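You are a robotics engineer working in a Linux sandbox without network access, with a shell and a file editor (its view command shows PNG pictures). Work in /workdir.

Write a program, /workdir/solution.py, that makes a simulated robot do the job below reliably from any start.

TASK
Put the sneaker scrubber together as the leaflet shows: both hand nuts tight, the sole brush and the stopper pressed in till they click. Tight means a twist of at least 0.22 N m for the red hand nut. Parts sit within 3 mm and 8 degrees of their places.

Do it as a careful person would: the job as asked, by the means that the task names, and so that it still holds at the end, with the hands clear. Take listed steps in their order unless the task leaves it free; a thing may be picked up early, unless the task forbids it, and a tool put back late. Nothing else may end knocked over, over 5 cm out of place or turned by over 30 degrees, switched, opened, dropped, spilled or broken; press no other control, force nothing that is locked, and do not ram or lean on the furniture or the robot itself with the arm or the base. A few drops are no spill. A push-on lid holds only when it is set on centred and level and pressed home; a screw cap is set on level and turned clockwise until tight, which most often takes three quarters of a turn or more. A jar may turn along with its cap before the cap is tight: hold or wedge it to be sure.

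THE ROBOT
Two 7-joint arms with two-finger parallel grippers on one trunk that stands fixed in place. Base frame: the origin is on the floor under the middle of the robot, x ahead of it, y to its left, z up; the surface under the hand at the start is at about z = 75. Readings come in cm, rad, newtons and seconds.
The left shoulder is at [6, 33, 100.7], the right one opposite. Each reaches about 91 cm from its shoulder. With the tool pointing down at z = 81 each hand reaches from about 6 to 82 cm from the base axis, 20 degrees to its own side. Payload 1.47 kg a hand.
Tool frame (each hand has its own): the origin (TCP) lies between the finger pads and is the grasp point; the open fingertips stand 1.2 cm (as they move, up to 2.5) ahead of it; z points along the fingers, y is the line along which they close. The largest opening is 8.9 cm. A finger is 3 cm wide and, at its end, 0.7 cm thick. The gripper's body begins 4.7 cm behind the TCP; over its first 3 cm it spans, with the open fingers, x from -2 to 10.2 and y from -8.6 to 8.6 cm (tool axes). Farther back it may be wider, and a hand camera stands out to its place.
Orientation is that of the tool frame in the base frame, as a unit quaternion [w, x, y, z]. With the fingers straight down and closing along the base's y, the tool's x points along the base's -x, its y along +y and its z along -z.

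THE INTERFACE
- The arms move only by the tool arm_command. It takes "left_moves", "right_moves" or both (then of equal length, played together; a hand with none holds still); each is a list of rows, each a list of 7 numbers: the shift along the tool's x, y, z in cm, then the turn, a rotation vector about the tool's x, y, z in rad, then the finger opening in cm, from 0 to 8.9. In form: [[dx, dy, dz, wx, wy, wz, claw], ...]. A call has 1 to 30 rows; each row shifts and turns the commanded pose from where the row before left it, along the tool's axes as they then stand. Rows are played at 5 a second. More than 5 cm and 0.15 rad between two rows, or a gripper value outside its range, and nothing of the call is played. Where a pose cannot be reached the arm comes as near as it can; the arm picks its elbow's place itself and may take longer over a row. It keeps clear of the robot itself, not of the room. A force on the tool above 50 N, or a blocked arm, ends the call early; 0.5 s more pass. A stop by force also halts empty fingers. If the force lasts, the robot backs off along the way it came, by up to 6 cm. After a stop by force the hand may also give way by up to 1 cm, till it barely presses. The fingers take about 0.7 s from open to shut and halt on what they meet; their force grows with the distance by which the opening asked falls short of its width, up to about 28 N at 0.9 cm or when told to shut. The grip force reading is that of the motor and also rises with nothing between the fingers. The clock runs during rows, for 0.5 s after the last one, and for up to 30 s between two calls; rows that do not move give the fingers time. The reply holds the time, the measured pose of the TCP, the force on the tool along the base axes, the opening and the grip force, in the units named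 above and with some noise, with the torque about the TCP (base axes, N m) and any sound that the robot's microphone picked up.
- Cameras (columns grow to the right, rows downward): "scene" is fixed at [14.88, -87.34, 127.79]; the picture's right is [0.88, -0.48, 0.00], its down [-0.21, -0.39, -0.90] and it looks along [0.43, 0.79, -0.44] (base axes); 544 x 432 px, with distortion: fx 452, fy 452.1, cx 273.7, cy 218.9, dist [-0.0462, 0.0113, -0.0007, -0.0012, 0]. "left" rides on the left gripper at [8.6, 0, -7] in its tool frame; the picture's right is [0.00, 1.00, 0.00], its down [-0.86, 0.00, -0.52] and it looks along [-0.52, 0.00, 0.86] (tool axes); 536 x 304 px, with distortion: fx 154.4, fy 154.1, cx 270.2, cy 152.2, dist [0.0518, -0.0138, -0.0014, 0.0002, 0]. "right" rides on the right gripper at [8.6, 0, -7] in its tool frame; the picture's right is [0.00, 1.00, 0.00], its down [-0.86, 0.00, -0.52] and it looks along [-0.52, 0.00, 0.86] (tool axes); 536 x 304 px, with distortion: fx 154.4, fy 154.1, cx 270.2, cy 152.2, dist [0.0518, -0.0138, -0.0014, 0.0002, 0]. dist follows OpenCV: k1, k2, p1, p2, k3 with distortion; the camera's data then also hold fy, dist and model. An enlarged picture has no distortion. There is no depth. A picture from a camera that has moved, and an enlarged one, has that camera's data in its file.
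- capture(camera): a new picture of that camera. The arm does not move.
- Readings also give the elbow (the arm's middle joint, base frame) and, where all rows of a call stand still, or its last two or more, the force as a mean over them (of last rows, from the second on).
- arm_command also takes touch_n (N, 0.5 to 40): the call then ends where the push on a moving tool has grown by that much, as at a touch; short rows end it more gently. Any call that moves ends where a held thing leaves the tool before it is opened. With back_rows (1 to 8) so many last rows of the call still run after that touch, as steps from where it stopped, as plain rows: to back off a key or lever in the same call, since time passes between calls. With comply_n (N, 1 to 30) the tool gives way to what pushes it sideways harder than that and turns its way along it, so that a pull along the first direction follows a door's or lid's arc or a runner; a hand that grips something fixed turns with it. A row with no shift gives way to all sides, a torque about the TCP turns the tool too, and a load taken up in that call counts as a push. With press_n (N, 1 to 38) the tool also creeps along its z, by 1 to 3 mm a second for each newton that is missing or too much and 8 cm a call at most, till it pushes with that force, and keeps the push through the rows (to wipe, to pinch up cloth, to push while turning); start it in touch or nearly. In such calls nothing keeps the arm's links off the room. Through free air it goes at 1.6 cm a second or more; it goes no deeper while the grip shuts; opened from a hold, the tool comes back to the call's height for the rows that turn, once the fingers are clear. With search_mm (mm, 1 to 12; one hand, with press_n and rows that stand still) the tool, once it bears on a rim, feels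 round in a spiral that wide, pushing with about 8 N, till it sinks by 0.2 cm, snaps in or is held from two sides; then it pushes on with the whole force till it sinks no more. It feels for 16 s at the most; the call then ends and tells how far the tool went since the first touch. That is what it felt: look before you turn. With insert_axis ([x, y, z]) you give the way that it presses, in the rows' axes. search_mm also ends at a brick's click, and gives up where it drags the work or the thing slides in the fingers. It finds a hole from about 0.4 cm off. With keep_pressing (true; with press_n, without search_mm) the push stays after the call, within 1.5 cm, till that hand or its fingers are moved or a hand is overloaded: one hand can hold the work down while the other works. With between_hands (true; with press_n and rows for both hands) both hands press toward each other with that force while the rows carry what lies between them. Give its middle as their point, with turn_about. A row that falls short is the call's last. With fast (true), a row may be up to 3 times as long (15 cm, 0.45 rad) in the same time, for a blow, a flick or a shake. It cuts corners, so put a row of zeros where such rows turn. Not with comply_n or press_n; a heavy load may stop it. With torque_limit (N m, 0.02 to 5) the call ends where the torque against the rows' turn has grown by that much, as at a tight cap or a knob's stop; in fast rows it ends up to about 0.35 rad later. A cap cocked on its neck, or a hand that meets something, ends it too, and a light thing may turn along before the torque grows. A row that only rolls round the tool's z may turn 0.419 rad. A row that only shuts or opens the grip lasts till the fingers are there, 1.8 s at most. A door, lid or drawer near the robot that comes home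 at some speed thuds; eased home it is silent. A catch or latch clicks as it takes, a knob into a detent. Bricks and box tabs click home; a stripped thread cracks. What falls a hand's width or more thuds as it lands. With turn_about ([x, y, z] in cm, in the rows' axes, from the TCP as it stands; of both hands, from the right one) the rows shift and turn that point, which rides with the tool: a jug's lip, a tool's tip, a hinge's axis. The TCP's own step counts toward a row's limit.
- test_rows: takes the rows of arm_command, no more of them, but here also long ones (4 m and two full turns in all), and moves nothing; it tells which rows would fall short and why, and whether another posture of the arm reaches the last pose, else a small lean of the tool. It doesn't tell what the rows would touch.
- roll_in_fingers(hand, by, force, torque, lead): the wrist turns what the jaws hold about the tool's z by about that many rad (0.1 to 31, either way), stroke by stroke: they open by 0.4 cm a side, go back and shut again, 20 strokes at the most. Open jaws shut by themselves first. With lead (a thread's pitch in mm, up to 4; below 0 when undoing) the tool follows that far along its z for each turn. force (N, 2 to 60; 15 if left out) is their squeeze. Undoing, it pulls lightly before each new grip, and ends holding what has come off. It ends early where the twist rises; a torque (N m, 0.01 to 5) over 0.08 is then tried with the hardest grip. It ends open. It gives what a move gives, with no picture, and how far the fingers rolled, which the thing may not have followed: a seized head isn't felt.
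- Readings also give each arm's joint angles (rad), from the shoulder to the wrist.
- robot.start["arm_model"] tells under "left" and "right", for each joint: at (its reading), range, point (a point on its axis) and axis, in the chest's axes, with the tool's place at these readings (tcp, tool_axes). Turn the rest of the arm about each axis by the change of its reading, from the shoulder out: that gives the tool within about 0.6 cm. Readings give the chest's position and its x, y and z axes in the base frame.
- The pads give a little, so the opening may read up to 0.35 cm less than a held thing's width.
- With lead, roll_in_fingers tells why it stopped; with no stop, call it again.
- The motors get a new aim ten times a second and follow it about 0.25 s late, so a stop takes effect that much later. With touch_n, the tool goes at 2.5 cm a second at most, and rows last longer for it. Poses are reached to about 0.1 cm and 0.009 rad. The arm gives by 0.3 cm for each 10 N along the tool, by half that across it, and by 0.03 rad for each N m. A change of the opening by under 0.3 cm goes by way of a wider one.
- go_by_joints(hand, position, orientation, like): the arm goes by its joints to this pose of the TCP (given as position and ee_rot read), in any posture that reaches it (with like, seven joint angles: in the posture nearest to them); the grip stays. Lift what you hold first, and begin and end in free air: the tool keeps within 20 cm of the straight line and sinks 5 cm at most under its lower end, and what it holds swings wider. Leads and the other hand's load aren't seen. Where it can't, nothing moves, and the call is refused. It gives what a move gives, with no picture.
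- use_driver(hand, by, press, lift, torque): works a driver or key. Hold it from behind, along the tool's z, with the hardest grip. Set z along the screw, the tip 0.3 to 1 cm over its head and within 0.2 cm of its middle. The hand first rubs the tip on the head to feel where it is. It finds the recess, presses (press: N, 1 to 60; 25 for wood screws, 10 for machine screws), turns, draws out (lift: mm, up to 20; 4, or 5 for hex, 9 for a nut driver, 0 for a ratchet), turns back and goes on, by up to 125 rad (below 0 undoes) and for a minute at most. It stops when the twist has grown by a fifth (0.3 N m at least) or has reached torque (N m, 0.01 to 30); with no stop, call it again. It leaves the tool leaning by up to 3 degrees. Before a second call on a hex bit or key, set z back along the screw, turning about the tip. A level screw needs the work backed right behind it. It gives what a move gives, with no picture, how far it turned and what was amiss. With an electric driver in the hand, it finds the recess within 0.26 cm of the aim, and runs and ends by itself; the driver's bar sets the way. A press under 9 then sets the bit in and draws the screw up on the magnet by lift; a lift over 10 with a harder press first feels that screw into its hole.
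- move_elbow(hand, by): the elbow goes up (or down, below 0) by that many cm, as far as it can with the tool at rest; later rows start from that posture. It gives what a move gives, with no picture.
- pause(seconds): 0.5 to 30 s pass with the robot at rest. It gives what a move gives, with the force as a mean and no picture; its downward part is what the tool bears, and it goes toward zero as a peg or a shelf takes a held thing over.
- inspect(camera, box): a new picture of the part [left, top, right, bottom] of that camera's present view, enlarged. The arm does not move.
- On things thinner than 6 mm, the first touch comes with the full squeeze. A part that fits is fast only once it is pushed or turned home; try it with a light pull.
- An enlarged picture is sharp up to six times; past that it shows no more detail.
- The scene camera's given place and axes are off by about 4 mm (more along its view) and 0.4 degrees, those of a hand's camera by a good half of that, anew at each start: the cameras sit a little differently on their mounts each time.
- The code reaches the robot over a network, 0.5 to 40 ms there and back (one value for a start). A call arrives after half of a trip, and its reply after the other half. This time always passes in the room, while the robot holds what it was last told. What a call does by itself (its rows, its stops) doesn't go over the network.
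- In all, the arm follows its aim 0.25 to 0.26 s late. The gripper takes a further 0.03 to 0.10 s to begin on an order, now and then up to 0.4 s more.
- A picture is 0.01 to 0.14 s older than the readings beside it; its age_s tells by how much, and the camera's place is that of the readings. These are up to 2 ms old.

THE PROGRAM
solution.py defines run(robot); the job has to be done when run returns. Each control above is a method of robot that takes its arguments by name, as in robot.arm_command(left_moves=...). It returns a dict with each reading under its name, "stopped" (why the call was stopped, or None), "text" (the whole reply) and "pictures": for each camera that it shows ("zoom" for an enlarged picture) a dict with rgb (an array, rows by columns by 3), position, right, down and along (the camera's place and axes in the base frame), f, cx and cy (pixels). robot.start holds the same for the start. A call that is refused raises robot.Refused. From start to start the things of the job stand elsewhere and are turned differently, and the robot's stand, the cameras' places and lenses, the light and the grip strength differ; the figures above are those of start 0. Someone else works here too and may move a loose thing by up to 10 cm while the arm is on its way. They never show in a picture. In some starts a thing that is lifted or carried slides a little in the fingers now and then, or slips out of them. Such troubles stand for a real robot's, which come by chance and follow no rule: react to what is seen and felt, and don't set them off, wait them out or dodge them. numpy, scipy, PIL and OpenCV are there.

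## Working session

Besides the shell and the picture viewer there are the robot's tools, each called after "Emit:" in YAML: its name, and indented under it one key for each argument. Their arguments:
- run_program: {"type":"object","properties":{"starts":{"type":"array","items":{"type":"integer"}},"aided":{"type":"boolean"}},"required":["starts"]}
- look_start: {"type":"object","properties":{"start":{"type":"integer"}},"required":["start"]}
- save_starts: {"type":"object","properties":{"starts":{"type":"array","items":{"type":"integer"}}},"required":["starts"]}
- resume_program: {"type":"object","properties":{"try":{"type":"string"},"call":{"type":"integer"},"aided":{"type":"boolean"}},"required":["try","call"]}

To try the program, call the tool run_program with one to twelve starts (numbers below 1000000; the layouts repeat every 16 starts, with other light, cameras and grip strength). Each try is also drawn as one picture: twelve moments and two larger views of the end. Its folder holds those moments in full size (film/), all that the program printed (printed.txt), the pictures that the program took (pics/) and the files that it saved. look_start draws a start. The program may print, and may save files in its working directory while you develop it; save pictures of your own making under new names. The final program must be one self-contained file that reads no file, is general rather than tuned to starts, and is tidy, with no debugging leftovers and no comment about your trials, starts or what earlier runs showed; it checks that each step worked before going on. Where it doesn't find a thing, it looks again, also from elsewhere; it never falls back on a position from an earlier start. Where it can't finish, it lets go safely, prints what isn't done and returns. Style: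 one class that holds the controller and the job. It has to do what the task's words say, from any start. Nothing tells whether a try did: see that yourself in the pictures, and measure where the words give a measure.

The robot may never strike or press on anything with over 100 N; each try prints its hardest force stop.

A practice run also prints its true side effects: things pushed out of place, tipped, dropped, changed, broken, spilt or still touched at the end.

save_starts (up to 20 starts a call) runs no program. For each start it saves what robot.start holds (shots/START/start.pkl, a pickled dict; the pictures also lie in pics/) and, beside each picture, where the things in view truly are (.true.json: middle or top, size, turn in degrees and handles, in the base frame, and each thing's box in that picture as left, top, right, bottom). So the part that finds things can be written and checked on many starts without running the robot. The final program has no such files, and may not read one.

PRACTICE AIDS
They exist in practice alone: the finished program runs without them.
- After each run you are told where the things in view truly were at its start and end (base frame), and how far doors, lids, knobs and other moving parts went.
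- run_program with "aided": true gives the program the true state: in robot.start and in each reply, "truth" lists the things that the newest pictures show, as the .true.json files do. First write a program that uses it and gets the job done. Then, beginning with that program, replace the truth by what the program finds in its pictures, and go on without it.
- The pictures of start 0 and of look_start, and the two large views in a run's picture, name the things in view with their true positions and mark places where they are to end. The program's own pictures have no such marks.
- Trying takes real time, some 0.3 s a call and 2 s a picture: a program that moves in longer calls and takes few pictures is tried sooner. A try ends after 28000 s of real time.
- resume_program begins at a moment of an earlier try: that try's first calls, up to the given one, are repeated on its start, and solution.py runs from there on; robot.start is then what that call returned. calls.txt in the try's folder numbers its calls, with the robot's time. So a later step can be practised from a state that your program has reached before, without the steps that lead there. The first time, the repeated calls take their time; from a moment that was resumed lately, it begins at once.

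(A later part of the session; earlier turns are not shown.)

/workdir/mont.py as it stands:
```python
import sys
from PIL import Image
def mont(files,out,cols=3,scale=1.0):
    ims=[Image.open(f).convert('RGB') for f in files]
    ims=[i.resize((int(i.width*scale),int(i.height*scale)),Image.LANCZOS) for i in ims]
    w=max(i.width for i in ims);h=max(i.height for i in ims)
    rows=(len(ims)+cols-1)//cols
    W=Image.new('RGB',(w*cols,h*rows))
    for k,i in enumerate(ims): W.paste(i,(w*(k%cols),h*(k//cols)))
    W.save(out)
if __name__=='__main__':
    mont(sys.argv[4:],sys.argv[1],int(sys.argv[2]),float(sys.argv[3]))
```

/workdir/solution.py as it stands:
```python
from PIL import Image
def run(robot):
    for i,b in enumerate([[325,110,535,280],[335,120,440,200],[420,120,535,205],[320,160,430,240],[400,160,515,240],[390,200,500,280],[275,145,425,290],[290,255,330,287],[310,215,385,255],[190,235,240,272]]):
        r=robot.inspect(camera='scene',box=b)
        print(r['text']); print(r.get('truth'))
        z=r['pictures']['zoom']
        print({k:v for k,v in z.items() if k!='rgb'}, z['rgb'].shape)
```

View /workdir/m1.png

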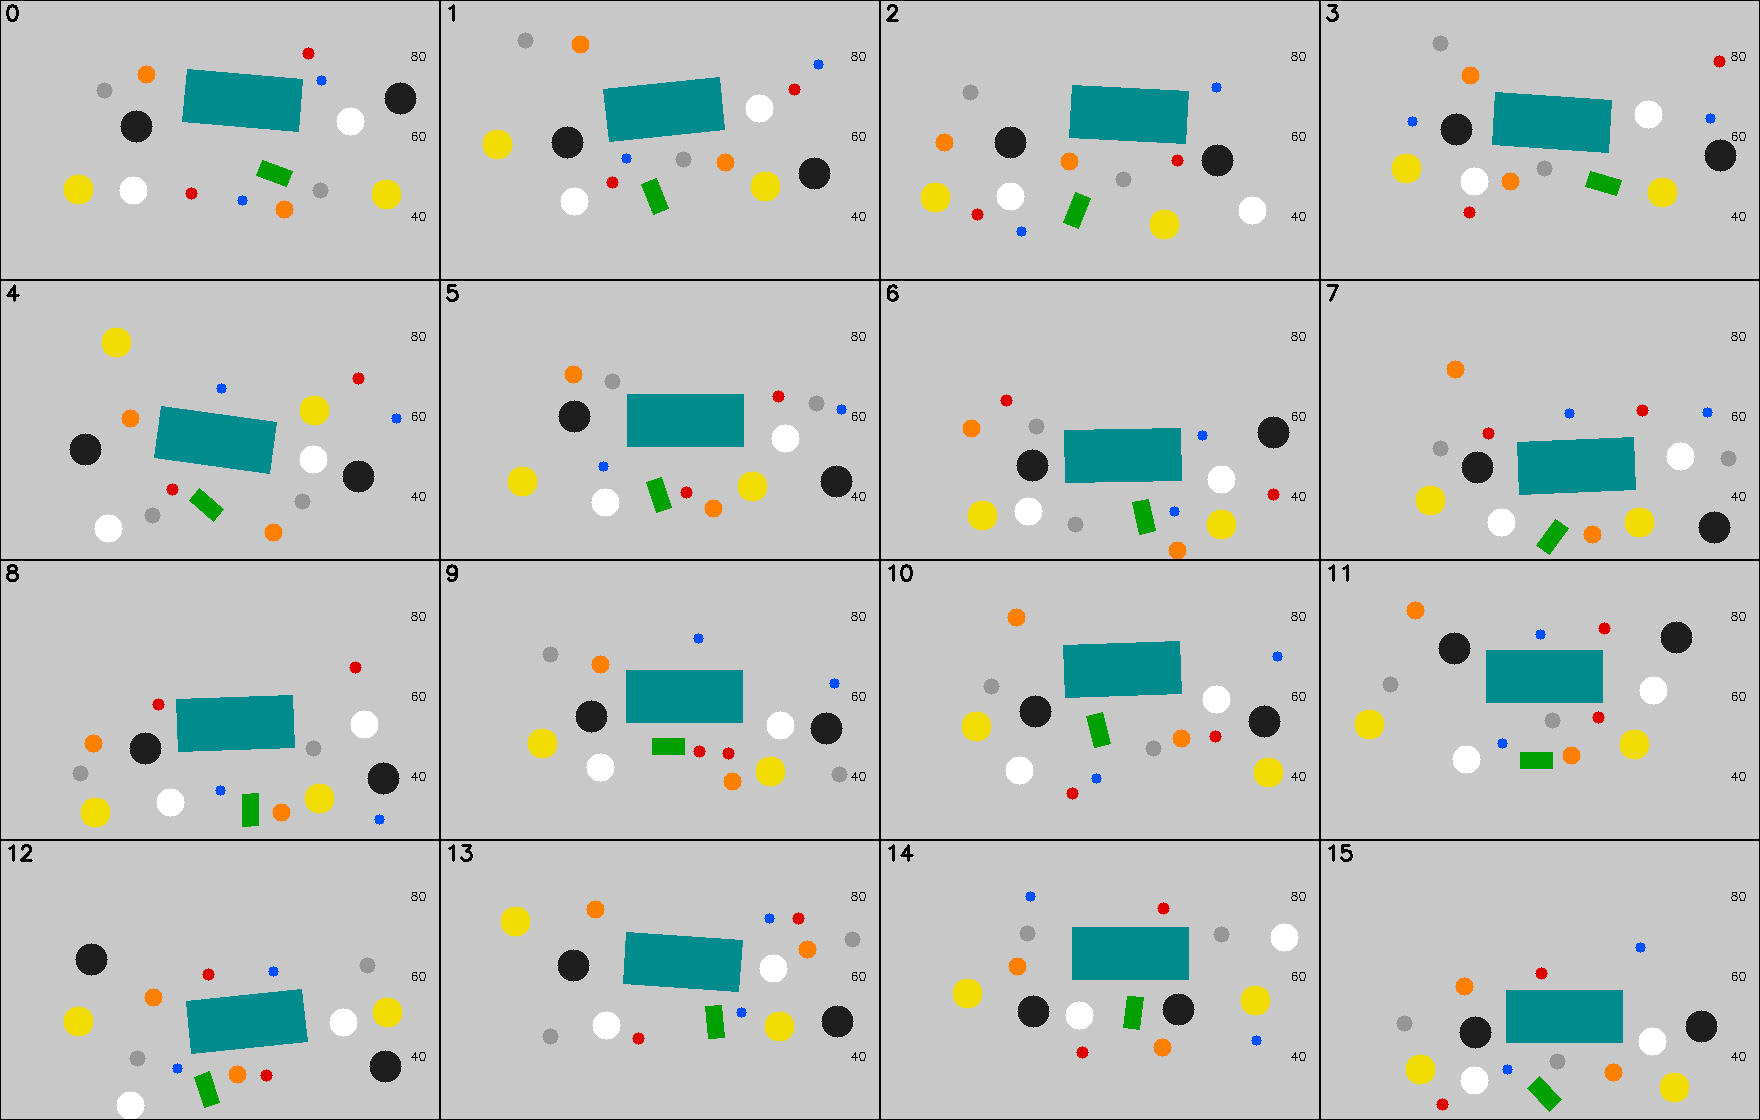

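View /workdir/m2.png

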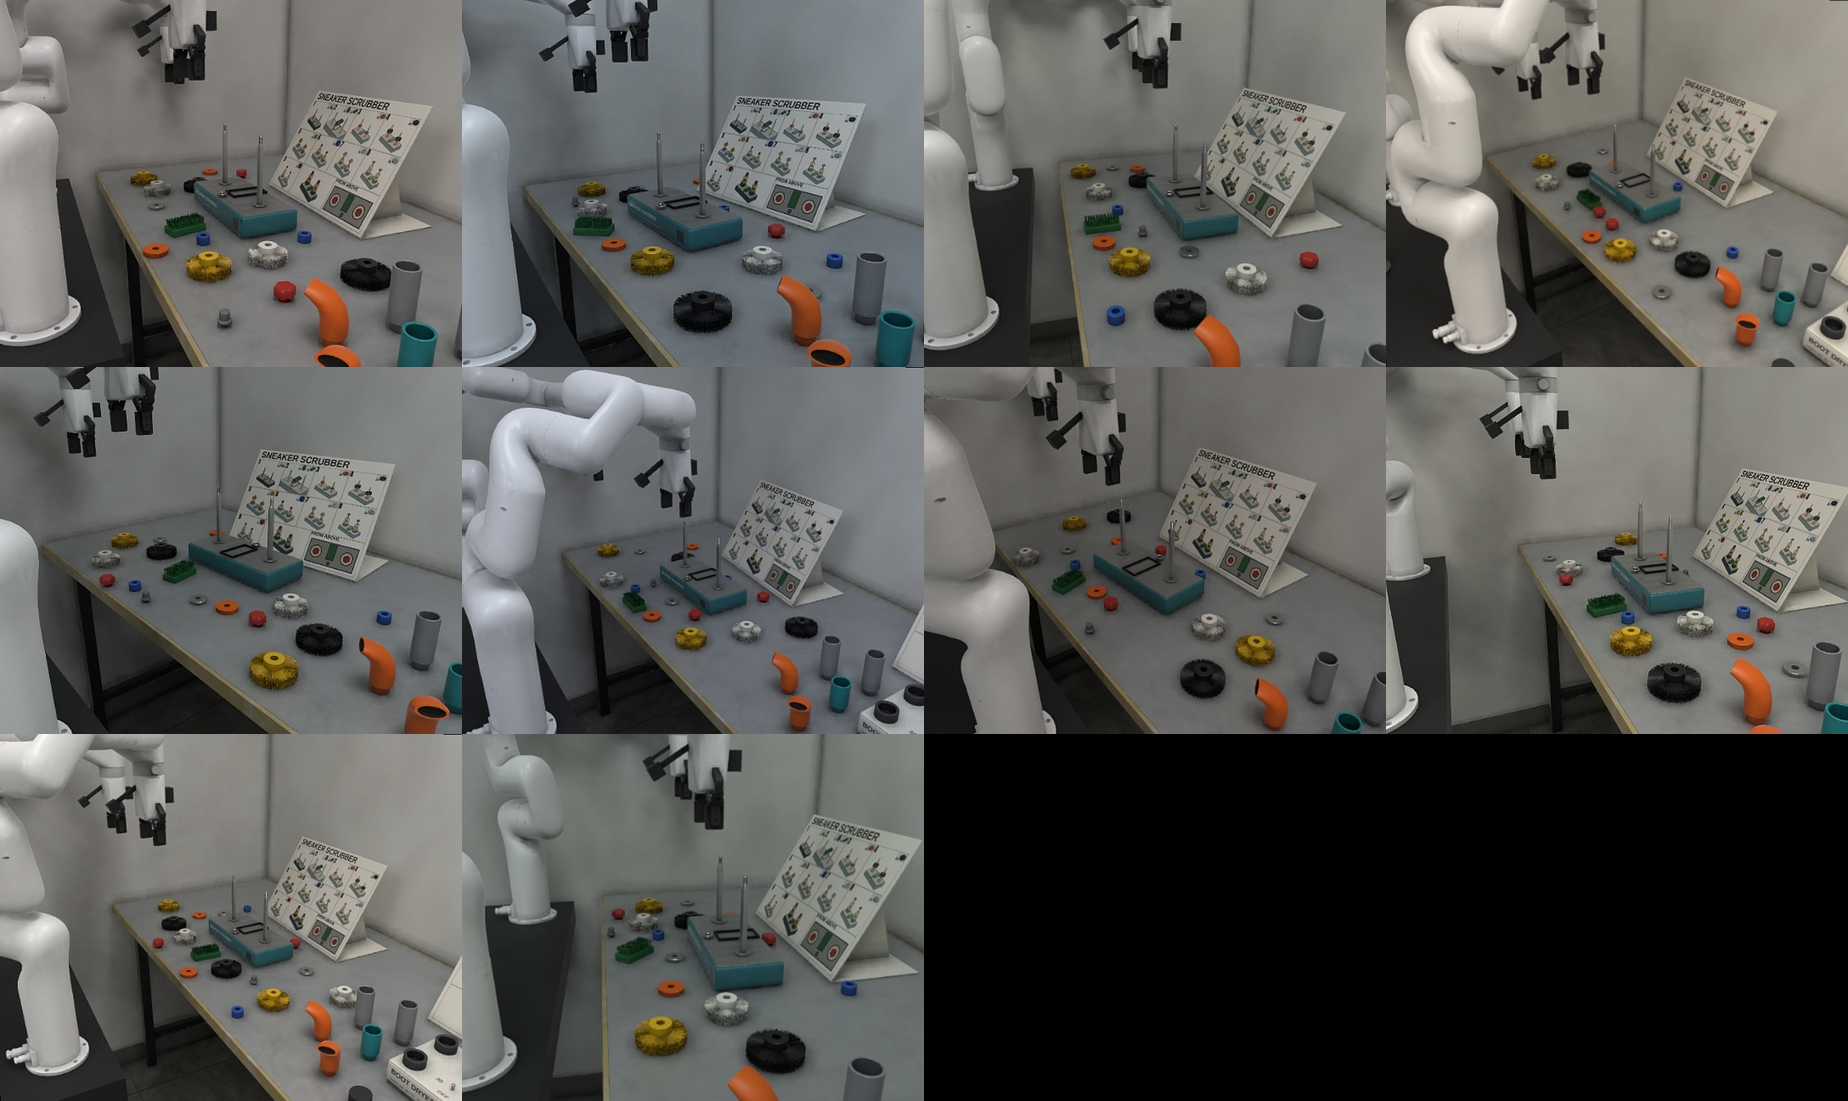

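```bash
cd /workdir && mkdir -p dev && cat > dev/lib0.py <<'E'
import numpy as np, cv2, pickle
from scipy.spatial.transform import Rotation as Rot
def ori(yaw=0., tilt=0.):
    return (Rot.from_euler('z',yaw,degrees=True)*Rot.from_euler('y',180-tilt,degrees=True)).as_matrix()
class B:
    def __init__(s,robot):
        s.r=robot; s.last=robot.start; s.p={}; s.R={}; s.g={}
        for h in('left','right'):
            s.sync(h); s.g[h]=min(8.9,s.last[h+'_gripper_width'])
        s.truth=robot.start.get('truth'); s.n=0
    def meas(s,h):
        q=s.last[h+'_ee_rot']
        return np.array(s.last[h+'_position'],float),Rot.from_quat([q[1],q[2],q[3],q[0]]).as_matrix()
    def sync(s,h): s.p[h],s.R[h]=s.meas(h)
    def rows(s,h,p,R,g,step=4.,astep=.14):
        p0,R0=s.p[h],s.R[h]
        rv=Rot.from_matrix(R0.T@R).as_rotvec()
        n=max(1,int(np.ceil(np.linalg.norm(p-p0)/step)),int(np.ceil(np.linalg.norm(rv)/astep)))
        out=[]
        for i in range(n):
            Ri=R0@Rot.from_rotvec(rv*i/n).as_matrix()
            out.append([*map(float,Ri.T@(p-p0)/n),*map(float,rv/n),float(g)])
        return out
    def go(s,h,p=None,R=None,g=None,step=4.,astep=.14,still=0,**kw):
        p=s.p[h] if p is None else np.array(p,float); R=s.R[h] if R is None else R; g=s.g[h] if g is None else g
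        rows=s.rows(h,p,R,g,step,astep)+[[0,0,0,0,0,0,float(g)]]*still
        s.p[h],s.R[h],s.g[h]=p,R,g
        for i in range(0,len(rows),30):
            s.last=s.r.arm_command(**{h+'_moves':rows[i:i+30]},**kw)
            if s.last['stopped']:
                print('STOP',s.last['stopped']); s.sync(h); break
        return s.last
    def show(s,h,tag=''):
        p,R=s.meas(h); L=s.last
        print(tag,h,'t',L['time'],'p',p,'err',np.round(p-s.p[h],2),'rerr',np.round(Rot.from_matrix(R@s.R[h].T).as_rotvec(degrees=True),2),'F',L[h+'_force'],'T',L[h+'_ft_torque'],'w',L[h+'_gripper_width'],L[h+'_finger_force'],{k:v for k,v in L.items() if not k.startswith(('left_','right_','chest')) and k not in('text','time','pictures','truth','arm_model')})
    def save(s,tag,pic,h=None):
        d=dict(pic); d['pose']={k:s.meas(k) for k in('left','right')}; d['w']={k:s.last[k+'_gripper_width'] for k in('left','right')}
        pickle.dump(d,open(f'{tag}.pkl','wb')); cv2.imwrite(f'{tag}.png',pic['rgb'][...,::-1])
    def cap(s,cam,tag=None):
        pic=s.r.capture(camera=cam)['pictures'][cam]
        if tag: s.save(tag,pic)
        return pic
    def campose(s,cam):
        c=dict(s.r.start['pictures'][cam])
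        if cam!='scene':
            p,R=s.meas(cam)
            c.update(position=p+R@[8.56,0,-7.01],right=R@[0,1,0],down=R@[-.8564,0,-.5164],along=R@[-.5164,0,.8564])
        return c
    def zoom(s,cam,P,rad,tag=None):
        c=s.campose(cam); u,v=proj(c,P); H,W=c['rgb'].shape[:2]
        d=(np.array(P)-c['position'])@c['along']; r=rad*c['f']/d; rx=r*W/H
        box=[max(0,u-rx),max(0,v-r),min(W,u+rx),min(H,v+r)]
        pic=s.r.inspect(camera=cam,box=[float(b) for b in box])['pictures']['zoom']
        if tag: s.save(tag,pic)
        return pic
    def T(s,name): return [t for t in s.truth if t['name'].startswith(name)]
def proj(c,P):
    d=np.asarray(P,float)-c['position']; z=d@c['along']; x=d@c['right']/z; y=d@c['down']/z
    if 'dist' in c:
        k1,k2,p1,p2,k3=c['dist']; r=x*x+y*y; m=1+k1*r+k2*r*r+k3*r**3
        x,y=x*m+2*p1*x*y+p2*(r+2*x*x),y*m+p1*(r+2*y*y)+2*p2*x*y
    return np.stack([c['cx']+c['f']*x,c['cy']+c.get('fy',c['f'])*y],-1)
def ray(c,uv):
    uv=np.asarray(uv,float); x=(uv[...,0]-c['cx'])/c['f']; y=(uv[...,1]-c['cy'])/c.get('fy',c['f'])
    if 'dist' in c:
        k1,k2,p1,p2,k3=c['dist']; x0,y0=x,y
        for _ in range(20):
            r=x*x+y*y; m=1+k1*r+k2*r*r+k3*r**3
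            x,y=(x0-2*p1*x*y-p2*(r+2*x*x))/m,(y0-p1*(r+2*y*y)-2*p2*x*y)/m
    return x[...,None]*c['right']+y[...,None]*c['down']+c['along']
def onplane(c,uv,z):
    d=ray(c,uv); return c['position']+d*((z-c['position'][2])/d[...,2])[...,None]
E
cat > dev/e1.py <<'E'
def run(robot):
    b=B(robot)
    sc=np.array(robot.start['pictures']['scene']['position'])
    P=np.array([42,-22,102.])
    d=P-sc; yaw=np.degrees(np.arctan2(d[1],d[0]))
    r=b.go('right',P,ori(yaw-90),4.0,still=3); print(r['text']); print(r.keys(), r['pictures'].keys()); b.show('right')
    b.zoom('scene',P+[0,0,9],15,'g_side')
    b.zoom('scene',P+[0,0,2],6,'g_side2')
    b.cap('right','r_w4')
    b.go('right',P,ori(yaw),4.0,still=3);b.show('right')
    b.zoom('scene',P+[0,0,9],15,'g_front')
    b.zoom('scene',P+[0,0,2],7,'g_front4')
    b.go('right',g=0,still=3);b.show('right')
    b.zoom('scene',P+[0,0,2],7,'g_front0')
    b.cap('right','r_w0')
    b.zoom('right',P+[0,0,-1],2.5,'r_w0z')
    b.go('right',g=8.9,still=3);b.show('right')
    b.zoom('scene',P+[0,0,2],8,'g_front9')
    for n in ('yellow','black','white','red','blue','steel','orange','green'):
        t=min(b.T(n),key=lambda t:t['centre'][1]); c=np.array(t['centre']); c[2]=t['foot_top_z'][1]
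        b.go('right',[*b.p['right'][:2],100])
        b.go('right',[c[0]+(4 if n not in('red','steel','orange') else 0),c[1],100],ori(0),7)
        b.go('right',[*b.p['right'][:2],86],still=2); b.show('right',n)
        b.zoom('right',c,max(t['size'])*.6,'p_'+n)
    b.go('right',[*b.p['right'][:2],100])
    t=b.T('scrubber')[0]; c=np.array(t['centre'])
    b.go('right',[c[0]+5,c[1],100],still=2)
    b.cap('right','base_top')
    b.zoom('right',[c[0],c[1],80],9,'base_topz')
E
cat dev/lib0.py dev/e1.py > solution.py
```

```text
(no output)
```

Emit:
run_program:
  starts: [2]
  aided: true

```text
start 2: the program ran to its end; ended at 51 s after 49 calls; force stops 0; side effects: none; picture: runs/003_start2/film.png
truly, at the start (base frame, cm): scrubber base middle [66.3, -7.2, 85.0], turned -93.0 degrees; orange splash ring middle [54.7, 7.6, 75.5], turned -103.0 degrees; orange splash ring middle [59.3, 38.8, 75.5], turned -178.0 degrees; black brush middle [59.4, 22.5, 76.6], turned -111.0 degrees; black brush middle [55.0, -29.3, 76.6], turned 11.0 degrees; yellow brush middle [39.0, -16.1, 76.6], turned 95.0 degrees; yellow brush middle [45.7, 41.1, 76.6], turned 79.0 degrees; blue spacer middle [37.2, 19.6, 75.9], turned -134.0 degrees; blue spacer middle [73.1, -29.1, 75.9], turned -45.0 degrees; white brush middle [45.9, 22.3, 76.6], turned -80.0 degrees; white brush middle [42.5, -38.0, 76.6], turned -11.0 degrees; steel clamp ring middle [50.1, -5.9, 75.4], turned -24.0 degrees; steel clamp ring middle [72.0, 32.5, 75.4], turned 120.0 degrees; red hand nut middle [41.5, 30.7, 76.2], turned -6.0 degrees; red hand nut middle [55.0, -19.3, 76.2], turned -105.0 degrees; green sole brush middle [42.4, 5.8, 76.5], turned 68.0 degrees
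truly, at the end (base frame, cm): scrubber base middle [66.3, -7.2, 85.0], turned -93.0 degrees; orange splash ring middle [54.7, 7.6, 75.5], turned -103.0 degrees; orange splash ring middle [59.3, 38.8, 75.5], turned -178.0 degrees; black brush middle [59.4, 22.5, 76.6], turned -111.0 degrees; black brush middle [55.0, -29.3, 76.6], turned 11.0 degrees; yellow brush middle [39.0, -16.1, 76.6], turned 95.0 degrees; yellow brush middle [45.7, 41.1, 76.6], turned 79.0 degrees; blue spacer middle [37.2, 19.6, 75.9], turned -134.0 degrees; blue spacer middle [73.1, -29.1, 75.9], turned -45.0 degrees; white brush middle [45.9, 22.3, 76.6], turned -80.0 degrees; white brush middle [42.5, -38.0, 76.6], turned -11.0 degrees; steel clamp ring middle [50.1, -5.9, 75.4], turned -24.0 degrees; steel clamp ring middle [72.0, 32.5, 75.4], turned 120.0 degrees; red hand nut middle [41.5, 30.7, 76.2], turned -6.0 degrees; red hand nut middle [55.0, -19.3, 76.2], turned -105.0 degrees; green sole brush middle [42.4, 5.8, 76.5], turned 68.0 degrees
0.873]}
 right t 5.7 p [ 42.05 -22.01 102.  ] err [ 0.05 -0.01  0.  ] rerr [ 0.05  0.16 -0.32] F [0.3, -0.6, 0.1] T [0.01, 0.02, 0.04] w 4.01 0.1 {'stopped': None, "right joints allow a turn about the tool's z of": [6.283, -0.349]}
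 right t 7.5 p [ 42.06 -22.01 101.97] err [ 0.06 -0.01 -0.03] rerr [-0.05  0.1   0.09] F [0.9, 0.2, -0.1] T [-0.02, 0.0, 0.01] w 0.02 21.4 {'stopped': None, "right joints allow a turn about the tool's z of": [6.283, -0.349]}
 right t 9.6 p [ 42.06 -22.01 101.97] err [ 0.06 -0.01 -0.03] rerr [-0.05  0.1   0.09] F [0.3, -0.2, 0.1] T [0.04, 0.01, 0.04] w 8.84 0.0 {'stopped': None, "right joints allow a turn about the tool's z of": [6.283, -0.349]}
yellow right t 14.2 p [ 42.92 -15.98  85.65] err [-0.08  0.12 -0.35] rerr [ 0.    0.   -0.11] F [0.0, 0.1, 0.1] T [-0.02, -0.01, 0.0] w 7.0 0.1 {'stopped': None, "right joints allow a turn about the tool's z of": [5.585, -1.222]}
black right t 18.9 p [ 58.76 -29.64  86.08] err [-0.24 -0.34  0.08] rerr [ 0.    0.11 -0.11] F [-0.5, -0.4, -1.2] T [0.01, 0.01, 0.01] w 7.0 0.1 {'stopped': None, "right joints allow a turn about the tool's z of": [5.934, -0.698]}
white right t 23.4 p [ 46.51 -37.91  86.02] err [0.01 0.09 0.02] rerr [ 0.    0.11 -0.11] F [-0.3, 0.3, 0.3] T [0.02, -0.01, 0.03] w 7.0 0.1 {'stopped': None, "right joints allow a turn about the tool's z of": [6.283, -0.698]}
red right t 28.1 p [ 54.77 -19.48  86.21] err [-0.23 -0.18  0.21] rerr [ 0.    0.   -0.11] F [-0.3, -0.7, -0.3] T [0.0, 0.0, 0.04] w 7.0 0.0 {'stopped': None, "right joints allow a turn about the tool's z of": [5.76, -0.873]}
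blue right t 33.0 p [ 73.51 -27.33  85.97] err [-3.59  1.77 -0.03] rerr [ 0.    0.11 -0.11] F [-0.1, 0.5, -0.1] T [0.0, 0.01, 0.0] w 7.0 0.1 {'stopped': None, "right joints allow a turn about the tool's z of": [5.934, -0.349]}
steel right t 38.5 p [46.84 -4.27 85.85] err [-3.26  1.63 -0.15] rerr [ 0.    0.11 -0.11] F [0.4, 0.5, -1.0] T [-0.06, 0.04, 0.02] w 7.0 0.0 {'stopped': None, "right joints allow a turn about the tool's z of": [5.411, -1.222]}
orange right t 42.9 p [50.6   6.75 86.18] err [-4.1  -0.85  0.18] rerr [ 0.    0.   -0.11] F [0.2, 0.2, 0.3] T [0.02, 0.01, 0.0] w 7.0 0.1 {'stopped': None, "right joints allow a turn about the tool's z of": [4.887, -1.222]}
green right t 47.0 p [42.23  4.91 85.86] err [-4.17 -0.89 -0.14] rerr [ 0.    0.   -0.11] F [0.8, -0.7, -0.8] T [-0.01, 0.0, 0.0] w 7.0 0.0 {'stopped': None, "right joints allow a turn about the tool's z of": [4.887, -1.396]}
```

```bash
cd /workdir; head -c 2600 runs/003_start2/printed.txt; ls runs/003_start2 runs/003_start2/pics | tr '\n' ' '; cd runs/003_start2; python3 ../../mont.py ../../m1.png 3 1.1 g_side.png g_side2.png g_front.png g_front4.png g_front0.png g_front9.png;  python3 ../../mont.py ../../m2.png 3 1.1 p_*.png base_top.png base_topz.png r_w0.png r_w0z.png
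```

```text
time: 2.1
left_position: [35.94, 29.17, 109.75]
left_ee_rot: [0.0, 0.0, 1.0, 0.0]
left_force: [-0.3, 0.5, -0.3]
left_mean force: [-0.2, -0.04, -0.02]
left_ft_torque: [-0.04, -0.04, 0.02]
left_gripper_width: 8.87
left_finger_force: 0.1
left_joint angles: [-1.019, -0.885, 0.667, 2.159, 0.506, 1.726, 2.67]
left_elbow: [-1.69, 14.05, 122.51]
right_position: [42.14, -22.29, 101.97]
right_ee_rot: [0.002, 0.289, 0.957, -0.001]
right_force: [-0.2, 0.4, -0.3]
right_mean force: [0.33, -0.17, 0.04]
right_ft_torque: [0.01, 0.01, -0.01]
right_gripper_width: 4.01
right_finger_force: 0.0
right_joint angles: [0.555, -0.353, -0.23, 2.232, -0.086, 1.253, -2.189]
right_elbow: [1.82, -36.67, 130.11]
right joints allow a turn about the tool's z of: [6.283, -0.873]
chest position: [-0.01, -0.0, 100.7]
chest axes: [[1.0, 0.0, 0.0], [0.0, 1.0, 0.0], [0.0, 0.0, 1.0]]
dict_keys(['stopped', 'text', 'time', 'left_position', 'left_ee_rot', 'left_force', 'left_mean force', 'left_ft_torque', 'left_gripper_width', 'left_finger_force', 'left_joint angles', 'left_elbow', 'right_position', 'right_ee_rot', 'right_force', 'right_mean force', 'right_ft_torque', 'right_gripper_width', 'right_finger_force', 'right_joint angles', 'right_elbow', "right joints allow a turn about the tool's z of", 'chest position', 'chest axes', 'truth', 'pictures']) dict_keys([])
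 right t 2.1 p [ 42.14 -22.29 101.97] err [ 0.14 -0.29 -0.03] rerr [-0.18 -0.19  0.02] F [-0.2, 0.4, -0.3] T [0.01, 0.01, -0.01] w 4.01 0.0 {'stopped': None, "right joints allow a turn about the tool's z of": [6.283, -0.873]}
 right t 5.7 p [ 42.05 -22.01 102.  ] err [ 0.05 -0.01  0.  ] rerr [ 0.05  0.16 -0.32] F [0.3, -0.6, 0.1] T [0.01, 0.02, 0.04] w 4.01 0.1 {'stopped': None, "right joints allow a turn about the tool's z of": [6.283, -0.349]}
 right t 7.5 p [ 42.06 -22.01 101.97] err [ 0.06 -0.01 -0.03] rerr [-0.05  0.1   0.09] F [0.9, 0.2, -0.1] T [-0.02, 0.0, 0.01] w 0.02 21.4 {'stopped': None, "right joints allow a turn about the tool's z of": [6.283, -0.349]}
 right t 9.6 p [ 42.06 -22.01 101.97] err [ 0.06 -0.01 -0.03] rerr [-0.05  0.1   0.09] F [0.3, -0.2, 0.1] T [0.04, 0.01, 0.04] w 8.84 0.0 {'stopped': None, "right joints allow a turn about the tool's z of": [6.283, -0.349]}
yellow right t 14.2 p [ 42.92 -15.98  85.65] err [-0.08  0.12 -0.35] rerr [ 0.    0.   -0.11] F [0.0, 0.1, 0.1] T [-0.02, -0.01, 0.0] w 7.0 0.1 {'stopped': None, "right joints allow a turn about the tool's z of": [5.585, -1.222]}
black right t 18.9 p [ 58.76 -29.64  86.08] err [-0.24 -0.34  0.08] rerr [ 0.    0.11 -0.11] F [-0.5, -0.4, -1.2] T [0.01, 0.01,runs/003_start2: base_top.pkl base_top.png base_topz.pkl base_topz.png calls.txt film film.png g_front.pkl g_front.png g_front0.pkl g_front0.png g_front4.pkl g_front4.png g_front9.pkl g_front9.png g_side.pkl g_side.png g_side2.pkl g_side2.png p_black.pkl p_black.png p_blue.pkl p_blue.png p_green.pkl p_green.png p_orange.pkl p_orange.png p_red.pkl p_red.png p_steel.pkl p_steel.png p_white.pkl p_white.png p_yellow.pkl p_yellow.png pics printed.txt r_w0.pkl r_w0.png r_w0z.pkl r_w0z.png r_w4.pkl r_w4.png solution.py  runs/003_start2/pics: 000_left.json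 000_left.png 000_right.json 000_right.png 000_scene.json 000_scene.png 002_zoom.json 002_zoom.png 003_zoom.json 003_zoom.png 004_right.json 004_right.png 007_zoom.json 007_zoom.png 008_zoom.json 008_zoom.png 010_zoom.json 010_zoom.png 011_right.json 011_right.png 012_zoom.json 012_zoom.png 014_zoom.json 014_zoom.png 019_zoom.json 019_zoom.png 024_zoom.json 024_zoom.png 028_zoom.json 028_zoom.png 033_zoom.json 033_zoom.png 038_zoom.json 038_zoom.png 043_zoom.json 043_zoom.png 048_zoom.json 048_zoom.png 052_zoom.json 052_zoom.png 056_right.json 056_right.png 057_zoom.json 057_zoom.png 
```

View /workdir/m1.png

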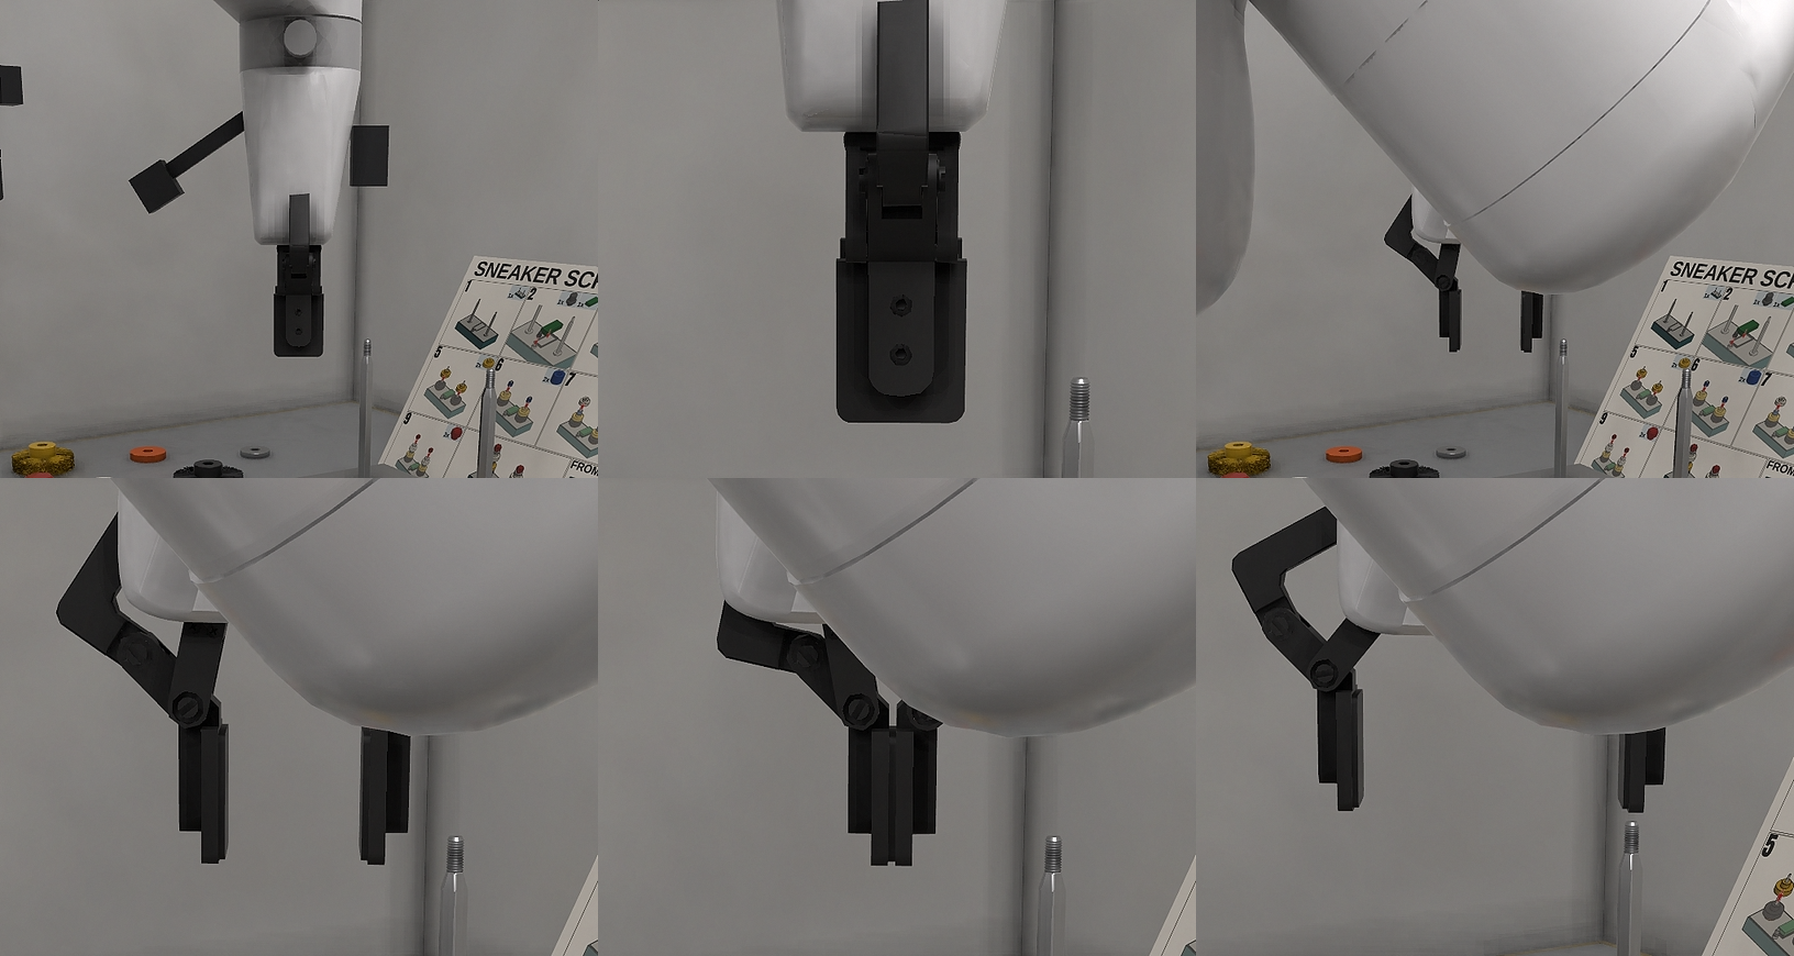

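View /workdir/m2.png

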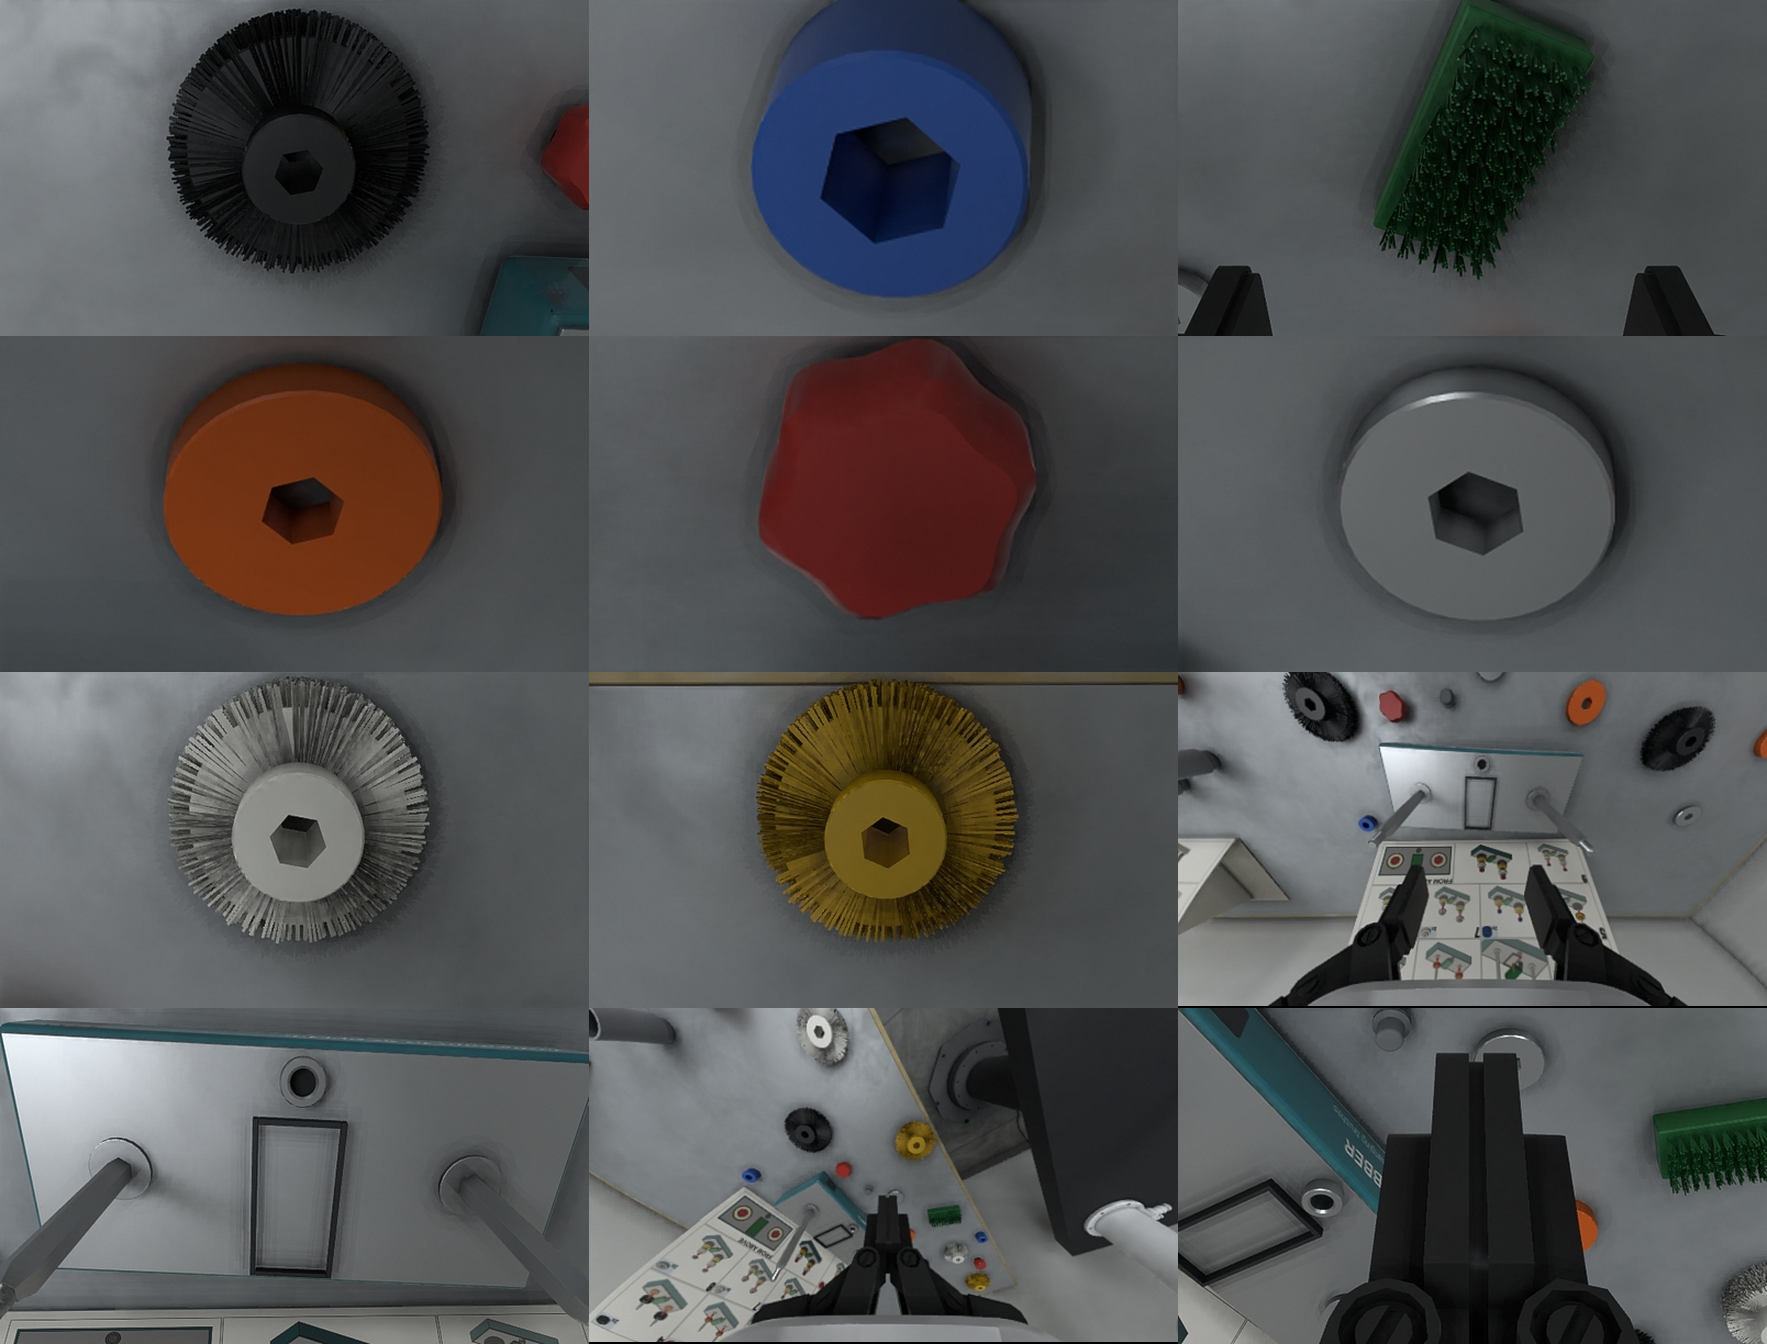

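```bash
cd /workdir && cat > dev/util.py <<'E'
import sys,pickle,numpy as np,cv2
sys.path.insert(0,'/workdir/dev')
from lib0 import *
np.set_printoptions(precision=3,suppress=True,linewidth=160)
def load(f): return pickle.load(open(f,'rb'))
def rect(c,o,ex,ey,xr,yr,s,grid=1,gain=1.):
    xs=np.arange(xr[0],xr[1],1/s);ys=np.arange(yr[0],yr[1],1/s)
    P=np.asarray(o,float)+xs[None,:,None]*np.asarray(ex,float)+ys[:,None,None]*np.asarray(ey,float)
    uv=proj(c,P).astype(np.float32)
    im=cv2.remap(c['rgb'][...,::-1].copy(),uv[...,0],uv[...,1],cv2.INTER_CUBIC)
    im=np.clip(im*gain,0,255).astype(np.uint8)
    if grid:
        ov=im.copy()
        for x in np.arange(np.ceil(xr[0]/grid)*grid,xr[1],grid):
            u=int(round((x-xr[0])*s)); cv2.line(ov,(u,0),(u,im.shape[0]),(0,255,255)); cv2.putText(im,f'{x:g}',(u+1,10),0,.38,(0,0,255));cv2.putText(ov,f'{x:g}',(u+1,10),0,.38,(0,0,255))
        for y in np.arange(np.ceil(yr[0]/grid)*grid,yr[1],grid):
            v=int(round((y-yr[0])*s)); cv2.line(ov,(0,v),(im.shape[1],v),(0,255,255)); cv2.putText(im,f'{y:g}',(0,v-2),0,.38,(0,0,255));cv2.putText(ov,f'{y:g}',(0,v-2),0,.38,(0,0,255))
        im=cv2.addWeighted(im,.75,ov,.25,0)
    return im
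def tile(ims,cols):
    h=max(i.shape[0] for i in ims);w=max(i.shape[1] for i in ims)
    W=np.zeros((h*((len(ims)+cols-1)//cols),w*cols,3),np.uint8)
    for k,i in enumerate(ims):
        if i.ndim==2: i=np.dstack([i]*3)
        W[h*(k//cols):h*(k//cols)+i.shape[0],w*(k%cols):w*(k%cols)+i.shape[1]]=i
    return W
E
cat > t.py <<'E'
from dev.util import *
for s in range(6):
    st=load(f'shots/{s}/start.pkl')
    for h in('left','right'):
        q=st[h+'_ee_rot'];R=Rot.from_quat([*q[1:],q[0]]).as_matrix();c=st['pictures'][h]
        print(s,h,R.T@(c['position']-st[h+'_position']),R.T@c['right'],R.T@c['along'],c['cx'],c['cy'],c['dist'][:2], st[h+'_joint angles'][6])
c=load('runs/003_start2/g_side.pkl');p,R=c['pose']['right']
a=rect(c,p,R[:,0],R[:,2],(-8,12),(-20,4),30)
c=load('runs/003_start2/base_topz.pkl')
y=np.radians(-93);ex=np.array([np.cos(y),np.sin(y),0]);ey=np.array([-np.sin(y),np.cos(y),0])
b=rect(c,[66.3,-7.2,80],ex,ey,(-15,15),(-8,8),40)
cv2.imwrite('m1.png',np.hstack([a,np.vstack([b,np.zeros((80,1200,3),np.uint8)])]))
E
python3 t.py
```

```text
0 left [ 8.54  0.06 -7.02] [-0.001  1.    -0.   ] [-0.517 -0.001  0.856] 270.2 152.2 [ 0.052 -0.014] 2.808
0 right [ 8.56  0.06 -7.  ] [-0.002  1.    -0.001] [-0.516 -0.     0.857] 270.2 152.2 [ 0.052 -0.014] -2.599
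1 left [ 8.59 -0.04 -7.  ] [0.001 1.    0.001] [-0.517 -0.001  0.856] 270.2 152.2 [ 0.052 -0.014] -2.819
1 right [ 8.54 -0.08 -7.02] [0.001 1.    0.001] [-0.518  0.     0.855] 270.2 152.2 [ 0.052 -0.014] -2.623
2 left [ 8.58  0.05 -6.98] [-0.  1. -0.] [-0.516  0.     0.856] 270.2 152.2 [ 0.052 -0.014] 2.67
2 right [ 8.62  0.   -7.  ] [-0.     1.    -0.001] [-0.517  0.     0.856] 270.2 152.2 [ 0.052 -0.014] -2.466
3 left [ 8.55 -0.06 -7.02] [0. 1. 0.] [-0.518 -0.     0.856] 270.2 152.2 [ 0.052 -0.014] -2.861
3 right [ 8.5  -0.03 -7.03] [-0.  1. -0.] [-0.518  0.     0.856] 270.2 152.2 [ 0.052 -0.014] -2.466
4 left [ 8.61 -0.05 -6.99] [-0.002  1.    -0.001] [-0.517  0.     0.856] 270.2 152.2 [ 0.052 -0.014] -2.805
4 right [ 8.54 -0.06 -7.01] [-0.002  1.    -0.001] [-0.517 -0.     0.856] 270.2 152.2 [ 0.052 -0.014] -2.48
5 left [ 8.61 -0.07 -6.99] [0.001 1.    0.001] [-0.518 -0.001  0.856] 270.2 152.2 [ 0.052 -0.014] -2.833
5 right [ 8.56 -0.09 -7.02] [0.001 1.    0.001] [-0.518 -0.001  0.856] 270.2 152.2 [ 0.052 -0.014] -2.609
```

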